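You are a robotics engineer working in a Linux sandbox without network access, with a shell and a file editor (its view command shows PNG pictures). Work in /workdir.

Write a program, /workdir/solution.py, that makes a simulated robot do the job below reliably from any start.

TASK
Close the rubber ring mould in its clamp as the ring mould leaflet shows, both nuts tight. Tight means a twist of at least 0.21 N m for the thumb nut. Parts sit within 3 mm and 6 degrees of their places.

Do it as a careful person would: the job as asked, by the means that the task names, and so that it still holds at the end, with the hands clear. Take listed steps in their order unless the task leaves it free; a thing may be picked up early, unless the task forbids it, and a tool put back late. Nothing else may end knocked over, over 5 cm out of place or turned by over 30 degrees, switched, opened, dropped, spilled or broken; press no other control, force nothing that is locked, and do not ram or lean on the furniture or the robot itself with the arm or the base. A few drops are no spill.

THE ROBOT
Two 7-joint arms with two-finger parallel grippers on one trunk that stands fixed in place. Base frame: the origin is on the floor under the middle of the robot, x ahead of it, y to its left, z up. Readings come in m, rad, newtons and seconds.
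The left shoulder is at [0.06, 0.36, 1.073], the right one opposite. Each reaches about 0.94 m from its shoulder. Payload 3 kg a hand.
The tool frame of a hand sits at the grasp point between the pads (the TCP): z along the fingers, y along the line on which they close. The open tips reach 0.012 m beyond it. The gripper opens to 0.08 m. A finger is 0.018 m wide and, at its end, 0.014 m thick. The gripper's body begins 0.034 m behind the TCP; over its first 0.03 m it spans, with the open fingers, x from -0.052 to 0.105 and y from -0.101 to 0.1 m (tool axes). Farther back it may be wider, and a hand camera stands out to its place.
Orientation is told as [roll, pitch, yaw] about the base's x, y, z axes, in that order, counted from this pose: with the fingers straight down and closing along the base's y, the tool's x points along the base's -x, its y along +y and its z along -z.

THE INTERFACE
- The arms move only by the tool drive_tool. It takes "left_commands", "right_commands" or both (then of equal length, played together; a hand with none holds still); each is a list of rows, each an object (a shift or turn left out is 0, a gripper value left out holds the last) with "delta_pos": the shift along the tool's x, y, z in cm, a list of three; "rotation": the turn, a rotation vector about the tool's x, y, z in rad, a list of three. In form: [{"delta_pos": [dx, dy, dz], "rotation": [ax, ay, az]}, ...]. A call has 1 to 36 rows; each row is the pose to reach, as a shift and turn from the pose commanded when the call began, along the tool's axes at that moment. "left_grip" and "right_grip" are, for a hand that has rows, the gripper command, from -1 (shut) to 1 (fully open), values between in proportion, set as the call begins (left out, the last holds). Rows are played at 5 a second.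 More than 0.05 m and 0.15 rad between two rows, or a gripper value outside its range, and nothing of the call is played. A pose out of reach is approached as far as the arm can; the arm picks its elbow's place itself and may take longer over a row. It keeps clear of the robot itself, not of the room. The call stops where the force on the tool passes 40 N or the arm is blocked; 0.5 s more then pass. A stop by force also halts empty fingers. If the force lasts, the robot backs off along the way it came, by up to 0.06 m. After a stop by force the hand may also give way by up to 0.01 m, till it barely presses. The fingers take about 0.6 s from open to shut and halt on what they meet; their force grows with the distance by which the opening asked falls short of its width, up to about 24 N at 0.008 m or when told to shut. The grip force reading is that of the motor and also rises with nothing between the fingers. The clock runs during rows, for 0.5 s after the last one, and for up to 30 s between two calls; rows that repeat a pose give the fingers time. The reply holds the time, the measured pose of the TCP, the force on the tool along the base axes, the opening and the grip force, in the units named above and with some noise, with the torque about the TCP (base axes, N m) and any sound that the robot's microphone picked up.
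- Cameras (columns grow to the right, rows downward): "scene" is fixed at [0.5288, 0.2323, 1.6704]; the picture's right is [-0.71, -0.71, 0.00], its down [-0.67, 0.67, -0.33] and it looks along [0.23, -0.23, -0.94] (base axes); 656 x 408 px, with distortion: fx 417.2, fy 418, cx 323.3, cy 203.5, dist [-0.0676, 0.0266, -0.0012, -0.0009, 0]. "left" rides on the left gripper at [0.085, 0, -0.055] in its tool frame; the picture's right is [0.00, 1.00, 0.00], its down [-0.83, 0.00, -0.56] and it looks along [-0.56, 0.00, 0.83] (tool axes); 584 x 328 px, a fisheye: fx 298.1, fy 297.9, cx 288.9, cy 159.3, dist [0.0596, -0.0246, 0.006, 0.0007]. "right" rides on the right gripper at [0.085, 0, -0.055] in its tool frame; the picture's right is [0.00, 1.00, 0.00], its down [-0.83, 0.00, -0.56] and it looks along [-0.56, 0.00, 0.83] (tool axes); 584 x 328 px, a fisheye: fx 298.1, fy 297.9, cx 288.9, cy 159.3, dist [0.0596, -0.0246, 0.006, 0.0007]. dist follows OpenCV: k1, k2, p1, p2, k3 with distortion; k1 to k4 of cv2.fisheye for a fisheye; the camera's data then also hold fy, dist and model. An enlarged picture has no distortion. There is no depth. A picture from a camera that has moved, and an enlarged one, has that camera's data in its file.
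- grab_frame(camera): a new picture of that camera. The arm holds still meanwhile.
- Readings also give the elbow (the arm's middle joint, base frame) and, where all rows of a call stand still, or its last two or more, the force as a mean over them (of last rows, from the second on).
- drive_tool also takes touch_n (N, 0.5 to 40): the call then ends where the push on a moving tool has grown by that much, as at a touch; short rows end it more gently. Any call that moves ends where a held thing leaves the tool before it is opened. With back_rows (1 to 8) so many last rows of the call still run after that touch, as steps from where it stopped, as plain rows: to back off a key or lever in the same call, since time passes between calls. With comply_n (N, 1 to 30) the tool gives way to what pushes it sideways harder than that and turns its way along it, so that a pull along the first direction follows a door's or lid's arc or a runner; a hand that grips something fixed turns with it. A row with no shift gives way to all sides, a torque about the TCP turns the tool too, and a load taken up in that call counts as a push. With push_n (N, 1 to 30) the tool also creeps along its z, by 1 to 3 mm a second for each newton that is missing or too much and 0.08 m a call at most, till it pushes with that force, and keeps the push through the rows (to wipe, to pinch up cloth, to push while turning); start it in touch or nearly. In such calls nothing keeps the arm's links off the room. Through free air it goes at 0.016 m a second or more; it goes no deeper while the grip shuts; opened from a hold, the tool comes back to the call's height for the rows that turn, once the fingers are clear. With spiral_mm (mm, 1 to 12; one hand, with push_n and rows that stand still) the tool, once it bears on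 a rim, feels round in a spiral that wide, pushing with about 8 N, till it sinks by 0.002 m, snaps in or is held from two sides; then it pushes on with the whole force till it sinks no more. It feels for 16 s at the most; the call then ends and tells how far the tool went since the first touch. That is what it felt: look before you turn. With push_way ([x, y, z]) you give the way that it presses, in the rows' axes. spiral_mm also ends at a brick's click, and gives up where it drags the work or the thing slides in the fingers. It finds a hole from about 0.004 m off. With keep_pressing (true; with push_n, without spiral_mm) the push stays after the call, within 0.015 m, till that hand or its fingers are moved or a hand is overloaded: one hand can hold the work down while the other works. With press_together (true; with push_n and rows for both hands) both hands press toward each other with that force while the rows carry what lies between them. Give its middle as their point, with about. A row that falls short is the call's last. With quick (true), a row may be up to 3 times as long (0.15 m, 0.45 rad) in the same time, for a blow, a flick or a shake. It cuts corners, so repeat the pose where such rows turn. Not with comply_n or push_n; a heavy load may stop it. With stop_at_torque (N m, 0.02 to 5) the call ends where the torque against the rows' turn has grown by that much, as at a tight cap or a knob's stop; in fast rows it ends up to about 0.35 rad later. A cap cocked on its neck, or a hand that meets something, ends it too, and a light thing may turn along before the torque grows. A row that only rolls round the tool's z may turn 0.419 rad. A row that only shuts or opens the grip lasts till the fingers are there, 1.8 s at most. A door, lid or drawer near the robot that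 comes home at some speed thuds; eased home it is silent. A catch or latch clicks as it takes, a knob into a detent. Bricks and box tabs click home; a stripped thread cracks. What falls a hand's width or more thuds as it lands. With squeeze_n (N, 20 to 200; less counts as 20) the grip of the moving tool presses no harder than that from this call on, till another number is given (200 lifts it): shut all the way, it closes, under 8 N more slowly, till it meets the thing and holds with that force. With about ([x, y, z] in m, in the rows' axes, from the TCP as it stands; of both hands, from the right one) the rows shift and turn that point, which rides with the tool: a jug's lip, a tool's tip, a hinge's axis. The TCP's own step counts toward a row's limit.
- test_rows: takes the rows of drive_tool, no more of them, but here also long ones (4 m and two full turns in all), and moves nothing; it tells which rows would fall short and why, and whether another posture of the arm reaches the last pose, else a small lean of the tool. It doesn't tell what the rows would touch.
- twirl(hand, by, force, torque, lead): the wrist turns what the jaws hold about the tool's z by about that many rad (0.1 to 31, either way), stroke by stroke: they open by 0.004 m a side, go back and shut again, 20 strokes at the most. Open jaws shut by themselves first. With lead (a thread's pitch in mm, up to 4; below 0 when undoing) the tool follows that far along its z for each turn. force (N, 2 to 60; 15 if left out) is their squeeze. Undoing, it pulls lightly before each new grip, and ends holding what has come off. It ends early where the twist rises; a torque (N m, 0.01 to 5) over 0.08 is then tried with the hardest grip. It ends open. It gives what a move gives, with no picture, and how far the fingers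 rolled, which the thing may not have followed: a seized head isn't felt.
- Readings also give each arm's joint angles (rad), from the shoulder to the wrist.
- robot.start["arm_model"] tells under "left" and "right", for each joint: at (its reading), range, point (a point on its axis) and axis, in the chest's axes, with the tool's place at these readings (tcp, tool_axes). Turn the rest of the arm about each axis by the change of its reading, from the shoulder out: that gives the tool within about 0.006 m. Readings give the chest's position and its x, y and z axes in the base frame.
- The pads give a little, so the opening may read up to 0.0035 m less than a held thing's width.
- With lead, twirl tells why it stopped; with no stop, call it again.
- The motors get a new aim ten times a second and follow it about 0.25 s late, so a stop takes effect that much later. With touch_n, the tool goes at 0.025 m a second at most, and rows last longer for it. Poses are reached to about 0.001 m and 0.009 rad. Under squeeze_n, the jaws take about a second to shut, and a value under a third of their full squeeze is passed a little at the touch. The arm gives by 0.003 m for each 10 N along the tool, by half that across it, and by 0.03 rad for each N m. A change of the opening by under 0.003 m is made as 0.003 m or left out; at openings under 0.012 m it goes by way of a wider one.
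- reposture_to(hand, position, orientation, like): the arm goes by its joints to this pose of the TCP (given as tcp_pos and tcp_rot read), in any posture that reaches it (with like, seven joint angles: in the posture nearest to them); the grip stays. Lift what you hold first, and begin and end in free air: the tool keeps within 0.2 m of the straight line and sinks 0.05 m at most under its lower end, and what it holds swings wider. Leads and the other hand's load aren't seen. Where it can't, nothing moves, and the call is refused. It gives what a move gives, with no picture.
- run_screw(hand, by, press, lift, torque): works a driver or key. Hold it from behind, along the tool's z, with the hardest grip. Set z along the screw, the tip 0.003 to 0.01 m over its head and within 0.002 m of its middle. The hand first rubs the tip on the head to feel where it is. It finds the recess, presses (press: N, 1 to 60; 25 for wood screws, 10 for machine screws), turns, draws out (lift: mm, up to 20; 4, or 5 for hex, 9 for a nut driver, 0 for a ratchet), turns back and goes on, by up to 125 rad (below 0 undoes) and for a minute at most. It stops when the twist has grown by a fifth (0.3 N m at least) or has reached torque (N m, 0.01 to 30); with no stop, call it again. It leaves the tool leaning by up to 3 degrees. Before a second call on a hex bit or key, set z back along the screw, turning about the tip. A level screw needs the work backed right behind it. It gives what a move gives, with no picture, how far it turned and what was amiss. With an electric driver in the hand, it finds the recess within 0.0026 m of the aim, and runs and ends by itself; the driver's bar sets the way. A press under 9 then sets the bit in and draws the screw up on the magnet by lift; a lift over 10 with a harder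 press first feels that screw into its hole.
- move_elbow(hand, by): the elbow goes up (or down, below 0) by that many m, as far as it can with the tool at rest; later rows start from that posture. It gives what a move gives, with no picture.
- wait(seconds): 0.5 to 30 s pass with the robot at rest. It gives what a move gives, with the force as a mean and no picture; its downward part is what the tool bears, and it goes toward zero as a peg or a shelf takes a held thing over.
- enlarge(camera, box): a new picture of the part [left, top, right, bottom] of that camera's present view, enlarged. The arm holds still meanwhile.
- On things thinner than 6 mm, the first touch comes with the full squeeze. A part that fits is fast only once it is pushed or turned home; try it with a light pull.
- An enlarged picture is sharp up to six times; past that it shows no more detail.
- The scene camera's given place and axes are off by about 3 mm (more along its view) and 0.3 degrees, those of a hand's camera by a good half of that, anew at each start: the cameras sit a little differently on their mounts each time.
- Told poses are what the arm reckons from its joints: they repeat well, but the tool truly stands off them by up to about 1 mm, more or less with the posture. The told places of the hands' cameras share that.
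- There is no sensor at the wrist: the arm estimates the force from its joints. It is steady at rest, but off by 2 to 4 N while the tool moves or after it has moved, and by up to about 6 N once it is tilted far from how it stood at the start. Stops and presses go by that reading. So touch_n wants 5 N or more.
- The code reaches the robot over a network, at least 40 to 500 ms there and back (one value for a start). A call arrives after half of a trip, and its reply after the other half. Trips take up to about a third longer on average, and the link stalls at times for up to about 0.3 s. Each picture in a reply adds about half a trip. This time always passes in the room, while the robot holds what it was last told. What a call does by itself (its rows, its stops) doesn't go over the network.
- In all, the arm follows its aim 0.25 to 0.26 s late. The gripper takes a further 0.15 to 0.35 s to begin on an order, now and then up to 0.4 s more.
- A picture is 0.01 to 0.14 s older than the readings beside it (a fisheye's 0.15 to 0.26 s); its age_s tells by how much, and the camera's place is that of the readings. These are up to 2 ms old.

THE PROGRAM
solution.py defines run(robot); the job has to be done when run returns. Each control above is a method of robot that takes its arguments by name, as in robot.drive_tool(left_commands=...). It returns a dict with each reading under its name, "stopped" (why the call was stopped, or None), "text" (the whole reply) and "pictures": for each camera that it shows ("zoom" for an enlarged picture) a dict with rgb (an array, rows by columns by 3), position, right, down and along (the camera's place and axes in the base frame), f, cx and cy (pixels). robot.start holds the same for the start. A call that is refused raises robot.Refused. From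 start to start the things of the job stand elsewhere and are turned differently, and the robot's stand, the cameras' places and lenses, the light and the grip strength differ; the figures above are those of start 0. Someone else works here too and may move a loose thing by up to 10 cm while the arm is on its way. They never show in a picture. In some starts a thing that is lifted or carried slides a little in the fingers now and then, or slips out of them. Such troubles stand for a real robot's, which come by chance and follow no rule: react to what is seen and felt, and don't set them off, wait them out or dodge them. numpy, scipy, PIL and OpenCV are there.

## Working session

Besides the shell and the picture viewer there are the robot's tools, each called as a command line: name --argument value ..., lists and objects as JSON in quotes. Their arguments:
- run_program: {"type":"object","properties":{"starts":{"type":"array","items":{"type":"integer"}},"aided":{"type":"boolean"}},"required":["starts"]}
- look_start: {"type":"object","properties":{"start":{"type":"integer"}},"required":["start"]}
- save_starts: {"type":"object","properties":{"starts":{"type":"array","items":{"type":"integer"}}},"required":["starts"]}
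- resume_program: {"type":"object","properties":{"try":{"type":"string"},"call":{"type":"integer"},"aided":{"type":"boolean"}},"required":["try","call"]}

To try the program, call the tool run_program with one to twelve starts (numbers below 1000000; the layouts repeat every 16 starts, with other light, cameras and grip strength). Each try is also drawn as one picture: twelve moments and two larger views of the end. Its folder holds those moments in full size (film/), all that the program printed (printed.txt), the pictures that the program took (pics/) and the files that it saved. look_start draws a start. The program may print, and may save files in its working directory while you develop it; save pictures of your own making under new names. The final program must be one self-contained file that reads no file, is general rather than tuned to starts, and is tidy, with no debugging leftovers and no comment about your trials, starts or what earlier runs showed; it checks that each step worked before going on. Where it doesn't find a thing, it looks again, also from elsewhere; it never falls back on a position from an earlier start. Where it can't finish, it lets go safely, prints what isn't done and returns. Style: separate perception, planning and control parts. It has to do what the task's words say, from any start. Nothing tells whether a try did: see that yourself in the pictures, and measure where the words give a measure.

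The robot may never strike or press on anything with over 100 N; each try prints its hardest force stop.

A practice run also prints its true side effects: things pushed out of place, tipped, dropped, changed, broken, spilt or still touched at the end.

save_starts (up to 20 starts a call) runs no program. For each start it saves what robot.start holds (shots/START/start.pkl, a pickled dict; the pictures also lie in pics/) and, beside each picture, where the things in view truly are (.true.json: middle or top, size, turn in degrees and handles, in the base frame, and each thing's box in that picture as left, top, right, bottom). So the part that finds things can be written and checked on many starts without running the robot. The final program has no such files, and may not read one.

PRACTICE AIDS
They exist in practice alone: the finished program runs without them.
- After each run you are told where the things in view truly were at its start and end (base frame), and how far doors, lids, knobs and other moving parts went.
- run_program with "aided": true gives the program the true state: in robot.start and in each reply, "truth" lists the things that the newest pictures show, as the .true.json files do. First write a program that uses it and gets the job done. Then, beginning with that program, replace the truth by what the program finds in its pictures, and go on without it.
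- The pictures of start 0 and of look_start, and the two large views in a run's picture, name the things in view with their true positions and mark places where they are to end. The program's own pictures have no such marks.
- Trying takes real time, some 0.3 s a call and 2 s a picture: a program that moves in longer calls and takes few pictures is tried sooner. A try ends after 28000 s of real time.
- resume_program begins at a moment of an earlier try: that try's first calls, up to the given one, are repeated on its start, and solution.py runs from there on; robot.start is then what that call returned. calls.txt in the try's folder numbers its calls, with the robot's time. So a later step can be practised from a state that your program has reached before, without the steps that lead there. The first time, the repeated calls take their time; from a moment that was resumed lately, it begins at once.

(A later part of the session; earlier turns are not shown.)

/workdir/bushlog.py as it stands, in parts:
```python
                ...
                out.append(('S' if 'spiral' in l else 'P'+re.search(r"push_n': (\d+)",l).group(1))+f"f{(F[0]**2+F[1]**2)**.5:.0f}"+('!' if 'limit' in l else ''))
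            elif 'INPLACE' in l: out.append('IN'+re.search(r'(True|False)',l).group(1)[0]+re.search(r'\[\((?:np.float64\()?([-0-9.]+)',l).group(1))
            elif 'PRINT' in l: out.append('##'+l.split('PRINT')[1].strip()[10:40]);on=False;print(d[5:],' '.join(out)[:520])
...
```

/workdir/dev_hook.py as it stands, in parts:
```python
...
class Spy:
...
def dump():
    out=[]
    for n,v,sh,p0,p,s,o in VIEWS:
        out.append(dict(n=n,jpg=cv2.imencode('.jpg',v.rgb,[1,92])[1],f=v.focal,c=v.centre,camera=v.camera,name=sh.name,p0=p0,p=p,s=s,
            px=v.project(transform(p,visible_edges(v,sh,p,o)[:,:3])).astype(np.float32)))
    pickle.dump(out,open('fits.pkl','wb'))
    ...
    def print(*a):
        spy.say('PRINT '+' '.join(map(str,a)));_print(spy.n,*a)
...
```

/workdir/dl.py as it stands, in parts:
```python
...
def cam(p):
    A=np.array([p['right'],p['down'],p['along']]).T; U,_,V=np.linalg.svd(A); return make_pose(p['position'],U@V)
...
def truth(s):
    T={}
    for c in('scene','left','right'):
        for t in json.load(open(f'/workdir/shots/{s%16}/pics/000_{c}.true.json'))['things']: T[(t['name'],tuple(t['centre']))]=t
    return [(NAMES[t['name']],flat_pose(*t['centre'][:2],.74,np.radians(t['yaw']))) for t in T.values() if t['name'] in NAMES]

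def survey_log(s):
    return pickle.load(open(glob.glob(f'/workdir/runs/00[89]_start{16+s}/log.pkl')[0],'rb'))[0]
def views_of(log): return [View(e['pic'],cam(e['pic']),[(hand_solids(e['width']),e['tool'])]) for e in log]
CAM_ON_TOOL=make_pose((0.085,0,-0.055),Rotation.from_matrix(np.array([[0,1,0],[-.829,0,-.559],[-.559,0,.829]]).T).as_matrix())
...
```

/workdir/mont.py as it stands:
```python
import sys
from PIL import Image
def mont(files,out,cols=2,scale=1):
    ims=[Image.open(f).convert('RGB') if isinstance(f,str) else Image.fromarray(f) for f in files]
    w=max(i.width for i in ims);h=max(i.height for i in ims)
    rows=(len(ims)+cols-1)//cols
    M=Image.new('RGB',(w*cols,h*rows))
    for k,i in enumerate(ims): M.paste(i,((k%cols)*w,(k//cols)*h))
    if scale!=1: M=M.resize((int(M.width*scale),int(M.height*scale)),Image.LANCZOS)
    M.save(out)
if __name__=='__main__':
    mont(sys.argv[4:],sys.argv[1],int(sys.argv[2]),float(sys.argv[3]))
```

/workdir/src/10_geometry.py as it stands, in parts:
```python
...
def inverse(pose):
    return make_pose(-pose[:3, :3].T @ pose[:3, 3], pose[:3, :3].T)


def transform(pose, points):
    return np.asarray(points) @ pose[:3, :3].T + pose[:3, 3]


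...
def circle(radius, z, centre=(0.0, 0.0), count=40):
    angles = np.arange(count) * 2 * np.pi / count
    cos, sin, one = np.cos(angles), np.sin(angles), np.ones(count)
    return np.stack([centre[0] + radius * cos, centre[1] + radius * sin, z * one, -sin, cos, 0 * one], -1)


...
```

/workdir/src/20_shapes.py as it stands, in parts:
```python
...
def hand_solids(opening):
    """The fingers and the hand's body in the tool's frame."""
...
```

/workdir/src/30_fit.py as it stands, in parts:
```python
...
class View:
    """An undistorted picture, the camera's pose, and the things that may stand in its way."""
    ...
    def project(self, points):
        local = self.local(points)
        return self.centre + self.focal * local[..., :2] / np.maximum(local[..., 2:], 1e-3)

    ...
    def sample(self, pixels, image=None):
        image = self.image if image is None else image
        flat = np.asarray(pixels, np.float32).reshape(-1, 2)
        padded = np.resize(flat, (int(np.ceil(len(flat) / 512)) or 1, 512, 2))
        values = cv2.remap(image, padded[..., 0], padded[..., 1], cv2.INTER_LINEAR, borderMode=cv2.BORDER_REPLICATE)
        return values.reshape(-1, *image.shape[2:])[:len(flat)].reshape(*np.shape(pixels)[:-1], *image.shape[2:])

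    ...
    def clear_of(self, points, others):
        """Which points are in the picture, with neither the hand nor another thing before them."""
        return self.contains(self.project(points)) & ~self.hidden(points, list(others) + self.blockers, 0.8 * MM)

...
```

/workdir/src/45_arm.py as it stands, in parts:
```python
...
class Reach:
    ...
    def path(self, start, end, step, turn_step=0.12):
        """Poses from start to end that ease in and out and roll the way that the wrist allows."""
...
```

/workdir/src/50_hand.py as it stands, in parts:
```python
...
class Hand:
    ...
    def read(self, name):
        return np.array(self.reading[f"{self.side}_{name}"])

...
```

View /workdir/v/a.png

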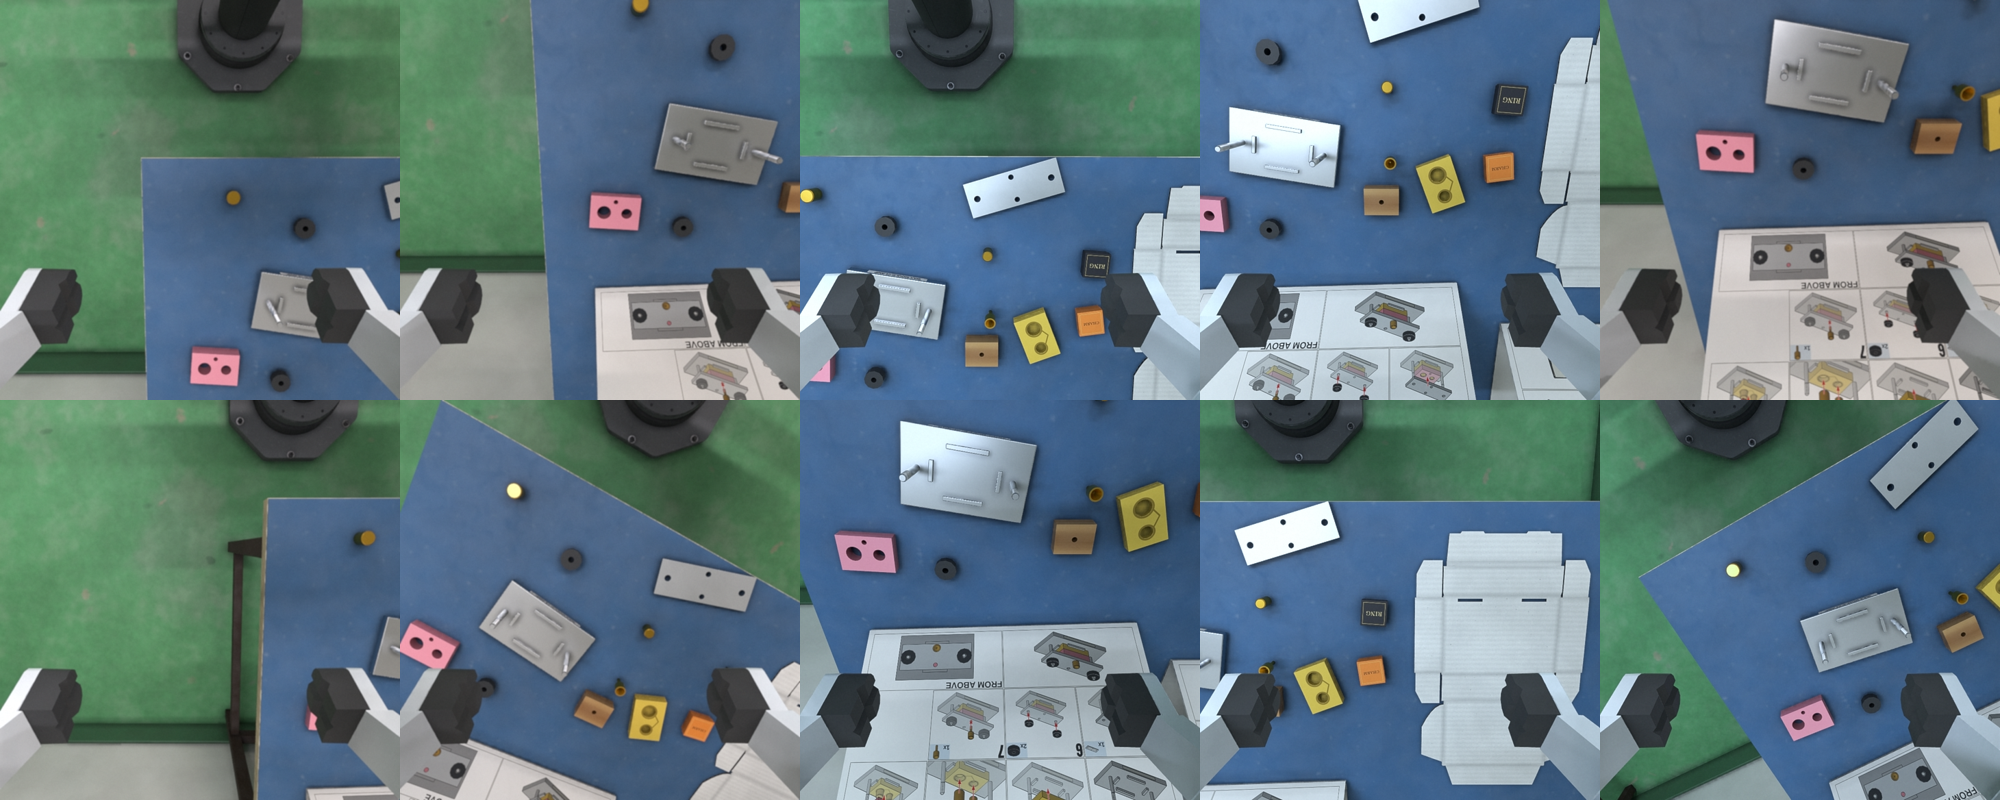

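```bash
cd /workdir; cat src/30_fit.py; cat /tmp/a.py
```

```text
# ======================================================================================
# Perception
# ======================================================================================

class Grid:
    """A map of the table from above: rows run along x, columns along y."""

    CELL, LOW, SHAPE = 2 * MM, np.array([0.2, -0.7]), (520, 700)

    @classmethod
    def cells(cls, points):
        cells = np.clip(np.rint((points[..., :2] - cls.LOW) / cls.CELL), 0, np.subtract(cls.SHAPE, 1)).astype(int)
        return cells[..., 0], cells[..., 1]

    @classmethod
    def place(cls, cell):
        return cls.LOW + np.asarray(cell) * cls.CELL

    @classmethod
    def paint(cls, image, points, value):
        """Fill the convex hull of the points."""
        corners = np.rint(16 * (points[:, :2] - cls.LOW)[:, ::-1] / cls.CELL).astype(np.int32)
        return cv2.fillConvexPoly(image, cv2.convexHull(corners), value, shift=4)

    @classmethod
    def depth_inside(cls, mask):
        return cv2.distanceTransform(mask.astype(np.uint8), cv2.DIST_L2, 5) * cls.CELL


class View:
    """An undistorted picture, the camera's pose, and the things that may stand in its way."""

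    def __init__(self, picture, camera, blockers=()):
        self.rgb = np.asarray(picture["rgb"], np.uint8)
        self.image = cv2.GaussianBlur(self.rgb.astype(np.float32), (0, 0), 0.8)
        self.focal = np.array([picture["f"], picture.get("fy", picture["f"])])
        self.centre = np.array([picture["cx"], picture["cy"]])
        self.camera, self.blockers = camera, list(blockers)

    @classmethod
    def imagined(cls, camera, blockers):
        """A blank view of about the field of a hand's camera, to tell what it would show."""
        return cls({"rgb": np.zeros((60, 110, 3)), "f": 50.0, "cx": 55.0, "cy": 30.0}, camera, blockers)

    @property
    def eye(self):
        return self.camera[:3, 3]

    def local(self, points):
        return (points - self.eye) @ self.camera[:3, :3]

    def project(self, points):
        local = self.local(points)
        return self.centre + self.focal * local[..., :2] / np.maximum(local[..., 2:], 1e-3)

    def on_level(self, pixels, z):
        """Where the rays through the pixels meet a level plane."""
        slopes = (np.asarray(pixels) - self.centre) / self.focal
        rays = np.concatenate([slopes, np.ones_like(slopes[..., :1])], -1) @ self.camera[:3, :3].T
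        return self.eye + rays * (z - self.eye[2]) / np.minimum(rays[..., 2:], -1e-3)

    def contains(self, pixels, border=4):
        return ((pixels > border) & (pixels < np.array(self.rgb.shape[1::-1]) - 1 - border)).all(-1)

    def sample(self, pixels, image=None):
        image = self.image if image is None else image
        flat = np.asarray(pixels, np.float32).reshape(-1, 2)
        padded = np.resize(flat, (int(np.ceil(len(flat) / 512)) or 1, 512, 2))
        values = cv2.remap(image, padded[..., 0], padded[..., 1], cv2.INTER_LINEAR, borderMode=cv2.BORDER_REPLICATE)
        return values.reshape(-1, *image.shape[2:])[:len(flat)].reshape(*np.shape(pixels)[:-1], *image.shape[2:])

    def hidden(self, points, things, margin):
        hidden = np.zeros(len(points), bool)
        for solids, pose in things:
            back = inverse(pose)
            eye, local = transform(back, self.eye), transform(back, points)
            for solid in solids:
                hidden |= solid.hides(eye, local, margin)
        return hidden

    def clear_of(self, points, others):
        """Which points are in the picture, with neither the hand nor another thing before them."""
        return self.contains(self.project(points)) & ~self.hidden(points, list(others) + self.blockers, 0.8 * MM)

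    def shadow_of(self, things, margin):
        """The pixels that the things cover."""
        mask = np.zeros(self.rgb.shape[:2], np.uint8)
        for solids, pose in things:
            for solid in solids:
                points = transform(pose, solid.grown(margin).skin(30 * MM))
                if self.local(points)[:, 2].min() > 0.02:
                    cv2.fillConvexPoly(mask, cv2.convexHull(self.project(points).round().astype(np.int32)), 1)
        return mask > 0

    @cached_property
    def unblocked(self):
        return ~self.shadow_of(self.blockers, 2 * MM)

    @cached_property
    def colours(self):
        """A mask for each colour that matters."""
        hue, saturation, value = np.moveaxis(cv2.cvtColor(self.image / 255, cv2.COLOR_RGB2HSV), -1, 0)
        blue = (hue > 190) & (hue < 240) & (saturation > 0.22)
        light = np.median(value[blue]) if blue.mean() > 0.02 else 0.45
        return {"table": blue,
                "pink": ((hue > 315) | (hue < 10)) & (saturation > 0.17) & (saturation < 0.6),
                "gold": (hue > 12) & (hue < 80) & (saturation > 0.3),
                "steel": (saturation < 0.22) & (value > 0.7 * light),
                "black": (saturation < 0.26) & (value < 0.9 * light)}

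    def from_above(self, mask, z):
        """The mask laid onto the map's grid at height z, with NaN where the view shows nothing."""
        plane = np.array([[0, Grid.CELL, Grid.LOW[0] - self.eye[0]], [Grid.CELL, 0, Grid.LOW[1] - self.eye[1]],
                          [0, 0, z - self.eye[2]]])
        lens = np.array([[self.focal[0], 0, self.centre[0]], [0, self.focal[1], self.centre[1]], [0, 0, 1]])
        return cv2.warpPerspective(np.where(self.unblocked, mask, np.nan).astype(np.float32),
                                   lens @ self.camera[:3, :3].T @ plane, Grid.SHAPE[::-1],
                                   flags=cv2.INTER_LINEAR | cv2.WARP_INVERSE_MAP, borderValue=np.nan)


def own_edges(view, shape, pose, others):
    eye = transform(inverse(pose), view.eye)
    edges = np.concatenate([shape.edges] + [side.flanks(eye) for side in shape.round_sides])
    points = transform(pose, edges[:, :3])
    facing = np.abs((unit(edges[:, :3] - eye) * edges[:, 3:]).sum(-1)) < 0.97
    return edges[facing & view.clear_of(points, others) & ~view.hidden(points, [(shape.solids, pose)], -0.25 * MM)]


def visible_edges(view, shape, pose, others):
    """The samples of the edges of the shape and its riders that the view shows, in the shape's own frame."""
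    members = [(shape, np.eye(4)), *shape.riders]
    bodies = [(member.solids, pose @ offset) for member, offset in members]
    shown = []
    for index, (member, offset) in enumerate(members):
        edges = own_edges(view, member, pose @ offset, [*others, *bodies[:index], *bodies[index + 1:]])
        shown.append(np.hstack([transform(offset, edges[:, :3]), edges[:, 3:] @ offset[:3, :3].T]))
    return np.concatenate(shown)


def share_shown(view, shape, pose, others):
    return len(visible_edges(view, shape, pose, others)) / len(shape.edges)


def projected_edges(view, edges, pose):
    """The edge samples as points, pixels and unit normals in the picture."""
    points = transform(pose, edges[:, :3])
    pixels = view.project(points)
    along = unit(view.project(points + 0.1 * MM * edges[:, 3:] @ pose[:3, :3].T) - pixels)
    return points, pixels, np.stack([-along[:, 1], along[:, 0]], -1)


def nearest_steps(view, pixels, normals, reach):
    """How far along each normal the colour steps most sharply, and how clear that step is (0 to 1)."""
    offsets = np.arange(-reach - 2, reach + 3)
    along = np.stack([normals[:, 1], -normals[:, 0]], -1)
    grid = (pixels[:, None, None] + offsets[None, :, None, None] * normals[:, None, None]
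            + np.array([-2, 0, 2])[None, None, :, None] * along[:, None, None])
    profile = view.sample(grid).mean(2)
    steps = np.linalg.norm(profile[:, 2:] - profile[:, :-2], axis=-1)
    contrast = steps[:, 1:-1] / (profile[:, 2:-2].mean(-1) + 40)
    peaks = (steps[:, 1:-1] >= steps[:, :-2]) & (steps[:, 1:-1] > steps[:, 2:])
    merit = peaks * np.minimum(contrast, 0.5) * np.exp(-0.7 * (offsets[2:-2] / reach) ** 2)
    rows, best = np.arange(len(pixels)), merit.argmax(1)
    before, peak, after = (steps[rows, best + k] for k in range(3))
    fraction = 0.5 * (before - after) / np.minimum(before - 2 * peak + after, -1e-6)
    clarity = peaks[rows, best] * np.clip((contrast[rows, best] - 0.035) / 0.1, 0, 1)
    return offsets[2:-2][best] + np.clip(fraction, -0.5, 0.5), clarity


def edge_equations(view, edges, pose, reach):
    """Pixel misfits of the edges, their weights, and their slopes for a step of the part and of the camera."""
    points, pixels, normals = projected_edges(view, edges, pose)
    local = view.local(points)
    reach = int(np.clip(reach * view.focal[0] / local[:, 2].mean(), 3, 30))
    misfits, clarity = nearest_steps(view, pixels, normals, reach)
    slope = normals * view.focal / local[:, 2:]
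    slope = np.column_stack([slope, -(slope * local[:, :2]).sum(-1) / local[:, 2]])
    world = slope @ view.camera[:3, :3].T
    by_part = np.hstack([world, np.cross(points - pose[:3, 3], world)])
    by_camera = -np.hstack([slope, np.cross(local, slope)])
    return misfits, clarity, by_part, by_camera, reach


def solve_robustly(slopes, misfits, clarity, scale, prior_weights, prior_misfits):
    """Least squares that discounts stray edges; all edges together count as a few dozen measurements."""
    step = np.zeros(slopes.shape[1])
    share = min(1.0, 60 / max(clarity.sum(), 1)) / 0.5 ** 2
    for width in (2 * scale, scale, scale):
        weights = share * clarity / (1 + ((misfits - slopes @ step) / width) ** 2) ** 2
        normal = (slopes * weights[:, None]).T @ slopes + prior_weights
        step = np.linalg.solve(normal, slopes.T @ (weights * misfits) + prior_weights @ prior_misfits)
    return step


def fit_pose(views, shape, pose, leeway, others=(), anchor=None, reach=2 * MM, axes=np.eye(3)):
    """Draw the shape's edges onto those in the views; leeway says how far the pose may leave the anchor.

    Leeway is three shifts and three turns along the given axes.
    Returns the pose and its support: the share of the visible edges that the pictures bear out.
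    """
    anchor = pose if anchor is None else anchor
    frame = np.kron(np.eye(2), axes)
    prior = frame @ np.diag(np.asarray(leeway) ** -2.0) @ frame.T
    support = 0.0
    for stage in (1, 1, 0.6, 0.6, 0.3, 0.3, 0.2):
        shown = [(view, visible_edges(view, shape, pose, others)) for view in views]
        equations = [edge_equations(view, edges, pose, stage * reach) for view, edges in shown if len(edges) > 8]
        if not equations:
            return pose, 0.0
        misfits, clarity, slopes = (np.concatenate([part[k] for part in equations]) for k in range(3))
        scale = max(1.2, 0.35 * max(part[4] for part in equations))
        step = solve_robustly(slopes, misfits, clarity, scale, prior, pose_difference(anchor, pose))
        support = float((np.minimum(2 * clarity, 1) * (np.abs(misfits - slopes @ step) < 1.3)).mean())
        pose = nudged(pose, step)
    return pose, support


def fit_mount(views, shape, pose, others):
    """The small shift and turn of the camera on its mount that makes all views of a part on the table agree.

    Returns it with the part's pose and the support that the views then give.
    """
    views, told, table = [copy.copy(view) for view in views], [view.camera for view in views], pose[2, 3]
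    pose = fit_pose(views, shape, pose, ON_TABLE, others, reach=6 * MM)[0]
    mount = np.zeros(6)
    leeway = np.array([0.02, 0.02, 0.5 * MM, 1e-3, 1e-3, 0.3] + [1.5 * MM] * 3 + [0.003] * 3)
    for reach in (3.5, 3.5, 2, 2, 1, 1, 0.7, 0.7):
        equations = [edge_equations(view, visible_edges(view, shape, pose, others), pose, reach * MM) for view in views]
        misfits, clarity, by_part, by_camera = (np.concatenate([part[k] for part in equations]) for k in range(4))
        slopes = np.hstack([by_part, by_camera])
        prior = np.concatenate([UP * (table - pose[2, 3]), swing_between(pose[:3, 2], UP), -mount])
        step = solve_robustly(slopes, misfits, clarity, 0.5 * equations[0][4], np.diag((0.25 * leeway) ** -2.0), prior)
        pose, mount = nudged(pose, step[:6]), mount + step[6:]
        for view, camera in zip(views, told):
            view.camera = camera @ nudged(np.eye(4), mount)
    return nudged(np.eye(4), mount), pose, np.median([fit_pose([view], shape, pose, ANY_HEIGHT, others)[1] for view in views])


import sys; sys.path.insert(0,'/workdir')
from dl import *
L=[];SC={}
for s in range(int(sys.argv[1]),int(sys.argv[2])):
    T=truth(s);V=views_of(survey_log(s));t0=time.time()
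    sc=Scene();m=sc.survey(V)
    e=[min(np.linalg.norm(b[:2,3]-t.pose[:2,3]) for a,b in T if a is t.shape)*1e3 if t.pose is not None else -1 for t in [sc.clamp]+sc.parts]
    print(s,[t.name for t in m],round(sc.table*1e3),np.round(e),round(time.time()-t0,1))
    im=np.zeros(Grid.SHAPE+(3,),np.uint8);im[sc.bare]=(40,70,140);im[sc.clutter>0]=np.stack([100+sc.clutter*550,60+0*sc.clutter,0*sc.clutter],-1)[sc.clutter>0]
    for so,p in sc.bodies():
        for x in so: Grid.paint(im,transform(p,x.skin(.03)),(230,230,230))
    L.append(im[50:470,130:620]);pickle.dump((sc.table,sc.clutter,sc.bare),open(f'/tmp/sc{s}.pkl','wb'))
mont(L,f'v/m{sys.argv[1]}.png',4,1)
```

```bash
cd /workdir; cat > surv.py <<'E'
from dl import *
import re,os
def first_surveys():
    """(start, views of the first survey round, all views before the table touch) for every run with pictures"""
    out=[]
    for d in sorted(glob.glob('/workdir/runs/0*_start*')):
        run=os.path.basename(d);s=int(run.split('start')[1])
        if run[:3] in('008','009') and os.path.exists(d+'/log.pkl'):
            out.append((run,s,lambda s=s:views_of(survey_log(s-16))))
        elif os.path.exists(d+'/log.txt'):
            L=open(d+'/log.txt').read().split('\n')
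            if not L or not L[0].startswith('  1 '): continue
            k=next((i for i,l in enumerate(L) if 'survey ->' in l),None)
            if k is None: continue
            def f(d=d):
                V=[]
                for f in sorted(glob.glob(d+'/pics/*_zoom.png'))[:4]:
                    j=json.load(open(f[:-3]+'json'));j['rgb']=cv2.imread(f)[...,::-1]
                    c=cam(j);V.append(View(j,c,[(hand_solids(.08),c@inverse(CAM_ON_TOOL))]))
                return V
            out.append((run,s,f))
    seen={}
    for r in out: seen[r[1]]=r
    return list(seen.values())
if __name__=='__main__':
    R=[]
    for run,s,f in first_surveys():
        V=f();T=truth(s)
        for k,v in enumerate(V):
            hsv=cv2.cvtColor(v.image/255,cv2.COLOR_RGB2HSV)
            blue=(hsv[...,0]>190)&(hsv[...,0]<240)&(hsv[...,1]>.22)
            tab=np.median(v.image[blue],0)
            for sh,p in T:
                if sh is NUT: P=circle(9.5*MM,.015,count=12)[:,:3]
                elif sh is PLATE: P=np.array([[x*MM,y*MM,.008] for x in(-35,-20,20,35) for y in(-15,0,15)])
                elif sh is CLAMP: P=np.array([[x*MM,y*MM,.012] for x in(-20,0,20) for y in(-12,0,12)])
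                elif sh in(PINK,YELLOW): P=np.array([[x*MM,y*MM,.016] for x in(-31,31) for y in(-19,-10,10,19)])
                elif sh is BUSH: continue
                else: P=circle(3*MM,.023,count=8)[:,:3]
                P=transform(p,P)
                if v.clear_of(P,()).all(): R.append((s,k,sh.name,np.median(v.sample(v.project(P)),0),tab))
    pickle.dump(R,open('/tmp/col.pkl','wb'));print(len(R),len({r[0] for r in R}),sorted({r[0] for r in R}))
E
python surv.py; python - <<'E'
import pickle,numpy as np,cv2
np.set_printoptions(precision=2,suppress=True,linewidth=170)
R=pickle.load(open('/tmp/col.pkl','rb'))
hsv=lambda c:cv2.cvtColor((np.array(c,np.float32)/255)[None],cv2.COLOR_RGB2HSV)[0]
T=np.array([r[4] for r in R]);print('table',np.percentile(hsv(T),[0,5,50,95,100],0).T, np.median(T,0))
ref=np.median(T/T.mean(1,keepdims=True),0);print(ref)
for n in sorted({r[2] for r in R}):
    C=np.array([r[3] for r in R if r[2]==n]);t=np.array([r[4] for r in R if r[2]==n])
    a=hsv(C);g=ref/(t/t.mean(1,keepdims=True));b=hsv(C*g)
    q=[0,2,10,50,90,98,100]
    print(n,len(C));print('  raw sat',np.percentile(a[:,1],q),' wb sat',np.percentile(b[:,1],q),' v/light',np.percentile(a[:,2]/hsv(t)[:,2],q))
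    if n[:4] in('pink','yell','slim','stou'): print('  hue',np.percentile(a[:,0],q),np.percentile(b[:,0],q))
E
```

```text
652 37 [2, 7, 16, 17, 18, 19, 20, 21, 22, 23, 24, 25, 26, 27, 28, 29, 30, 31, 32, 33, 37, 40, 41, 43, 44, 50, 51, 52, 53, 54, 55, 56, 58, 59, 61, 62, 63]
table [[207.04 207.86 210.53 212.96 213.45]
 [  0.34   0.38   0.44   0.48   0.54]
 [  0.33   0.38   0.47   0.57   0.65]] [ 68.54  94.32 120.63]
[0.72 1.   1.28]
clamp 110
  raw sat [0.   0.   0.01 0.05 0.11 0.14 0.17]  wb sat [0.   0.01 0.02 0.05 0.07 0.09 0.11]  v/light [0.92 0.95 0.99 1.3  2.02 2.43 2.78]
pink mould half 71
  raw sat [0.22 0.27 0.31 0.34 0.37 0.4  0.4 ]  wb sat [0.25 0.27 0.31 0.35 0.36 0.37 0.38]  v/light [1.52 1.55 1.63 1.81 2.   2.07 2.09]
  hue [333.6  341.15 346.78 351.61 356.37 357.82 358.71] [345.85 347.63 349.   351.24 352.07 353.01 353.11]
pressure plate 80
  raw sat [0.   0.   0.   0.03 0.09 0.1  0.17]  wb sat [0.   0.01 0.01 0.02 0.04 0.05 0.1 ]  v/light [1.22 1.24 1.26 1.58 2.12 2.24 2.29]
slim core 93
  raw sat [0.05 0.37 0.57 0.74 0.78 0.8  0.82]  wb sat [0.06 0.36 0.54 0.74 0.78 0.79 0.81]  v/light [0.66 0.75 1.04 1.21 1.73 2.09 2.17]
  hue [ 37.27  37.48  40.23  42.4   47.51  59.87 136.05] [36.78 40.23 40.96 42.15 45.4  61.14 62.88]
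stout core 75
  raw sat [0.41 0.45 0.7  0.77 0.79 0.81 0.82]  wb sat [0.41 0.48 0.71 0.76 0.78 0.79 0.79]  v/light [0.88 0.99 1.01 1.25 1.75 2.05 2.25]
  hue [37.5  38.55 40.29 42.35 45.63 54.1  59.48] [40.73 40.97 41.41 42.26 44.68 54.28 56.04]
thumb nut 163
  raw sat [0.01 0.01 0.02 0.04 0.1  0.19 0.21]  wb sat [0.   0.01 0.01 0.02 0.04 0.06 0.06]  v/light [0.38 0.4  0.43 0.53 0.64 0.66 0.71]
yellow mould half 60
  raw sat [0.48 0.54 0.59 0.62 0.65 0.66 0.66]  wb sat [0.56 0.57 0.59 0.62 0.64 0.65 0.66]  v/light [1.26 1.32 1.5  1.7  1.88 2.07 2.1 ]
  hue [41.27 41.96 45.19 47.35 48.98 53.37 54.88] [45.31 45.62 45.97 46.94 48.36 48.72 50.44]
```

```bash
cd /workdir; for r in runs/025_*; do echo "${r:14} $(grep -E 'MOUNT|TABLE' $r/log.txt | sed -E 's/^ *[0-9]+ +[0-9]+ +//;s/MOUNT //;s/  */ /g' | awk '/TABLE/{print;next} {split($NF,a,"="); if (a[2]>0.6 || 1) print}' | sed -E 's/\] \[[^]]*\]/]/' | tr '\n' ';' | cut -c1-260)"; done; grep -h "INPLACE.*False" runs/02[2-5]*/log.txt | sed 's/np.float64//g' | grep -v "nut False" | cut -c1-150 | head -20; grep -h "PRINT" runs/025*/log.txt | sed -E 's/^ *[0-9]+ +[0-9]+ //' | sort | uniq -c | sort -rn
```

```text
50 TABLE 740.0 -> 740.0;[-0.3 -1. 0.4] z=740.2 sup=0.99;[-0.4 -0.9 0.3] z=740.2 sup=0.68;[0.1 0.4 1.5] z=739.8 sup=1.00;[-0.1 0.4 1.5] z=739.9 sup=0.62;
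51 TABLE 736.7 -> 740.5;[-0.9 0.9 -2.5] z=740.3 sup=0.99;[-0.9 1. -2.7] z=740.2 sup=0.69;[ 0.7 -0.1 2.8] z=740.6 sup=0.99;[ 0.7 -0.1 2.8] z=740.6 sup=0.67;
52 TABLE 743.9 -> 739.9;[-1.1 2.2 2.1] z=740.2 sup=0.98;[-1.2 2.3 2. ] z=740.2 sup=0.68;[1. 0.7 0.5] z=739.8 sup=1.00;
53 TABLE 738.5 -> 739.4;[-0.6 0.6 -0.6] z=739.3 sup=0.98;[-0.6 0.6 -0.7] z=739.3 sup=0.67;[ 1.2 -1.1 0.2] z=739.5 sup=1.00;
54 TABLE 740.2 -> 740.4;[-0.9 0.4 -0.5] z=740.2 sup=0.99;[-0.9 0.3 -0.5] z=740.3 sup=0.66;[-2.1 2.9 2. ] z=740.4 sup=1.00;
55 TABLE 741.9 -> 740.5;[ 0.3 0.3 -0.6] z=740.1 sup=0.15;[ 0.3 0.3 -0.6] z=740.1 sup=0.15;TABLE 740.5 -> 740.6;[0.5 0.6 3. ] z=740.7 sup=0.99;[0.5 0.6 3. ] z=740.7 sup=0.65;[0.4 2.9 3.3] z=740.5 sup=0.98;[0.4 2.9 3.3] z=740.5 sup=0.68;
56 TABLE 739.3 -> 740.9;[-0.5 2.6 -1.4] z=740.6 sup=1.00;[0.5 1.2 0.1] z=740.7 sup=1.00;
58 TABLE 738.5 -> 740.1;[-0.6 1.6 -0.4] z=739.8 sup=0.98;[-0.7 1.7 -0.5] z=739.8 sup=0.67;[ 0.3 -0.9 -1.3] z=739.9 sup=1.00;
59 TABLE 741.2 -> 740.8;[-2. 2.2 1.1] z=740.7 sup=1.00;[1.6 1. 2.8] z=740.8 sup=1.00;
61 TABLE 737.7 -> 740.3;[ 1.3 1.3 -1.5] z=740.1 sup=1.00;[0.3 2.4 1.1] z=740.3 sup=1.00;
62 TABLE 737.6 -> 739.9;[-0. -1.4 -2. ] z=739.6 sup=1.00;[-0.3 0.4 2.7] z=740.0 sup=0.89;[-0.4 0.6 2.6] z=740.1 sup=0.66;
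63 TABLE 738.7 -> 740.0;[-0.7 0.5 -0.5] z=739.9 sup=0.98;[-0.8 0.6 -0.7] z=739.9 sup=0.67;[ 0.5 -0.8 -1. ] z=740.0 sup=0.98;[ 0.5 -0.8 -1.1] z=740.0 sup=0.64;
     14 PRINT Set back: the right arm fell short of a pose.
     14 PRINT Set back: the part slipped out of the fingers.
     12 PRINT Set back: the pressure plate cannot be brought to its place.
     11 PRINT Set back: the left arm fell short of a pose.
      8 PRINT The mould is closed and both nuts are tight.
      7 PRINT Set back: the thumb nut was not found.
      7 PRINT Set back: the thumb nut cannot be brought to its place.
      3 PRINT Set back: the sprue bush does not go home.
      1 PRINT Set back: the yellow mould half is not where it was.
      1 PRINT Set back: the views of the pink mould half do not agree.
      1 PRINT Set back: the sprue bush has shifted in the fingers.
      1 PRINT Set back: the left hand met something on its way.
      1 PRINT Set back: the clamp is not where it was.
      1 PRINT Planning anew: the stout core lies otherwise than was planned for.
      1 PRINT Planning anew: the sprue bush lies otherwise than was planned for.
      1 PRINT Not done: the thumb nut is not in its place; the sprue bush is not in its place; the nuts are not tight.
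      1 PRINT Not done: the sprue bush is not in its place; the nuts are not tight.
      1 PRINT Not done: the sprue bush is not in its place.
      1 PRINT Not done: the pressure plate is not in its place; the thumb nut is not in its place; the thumb nut is not in its place; the sprue bush is not in its place; the nuts are not tight.
```

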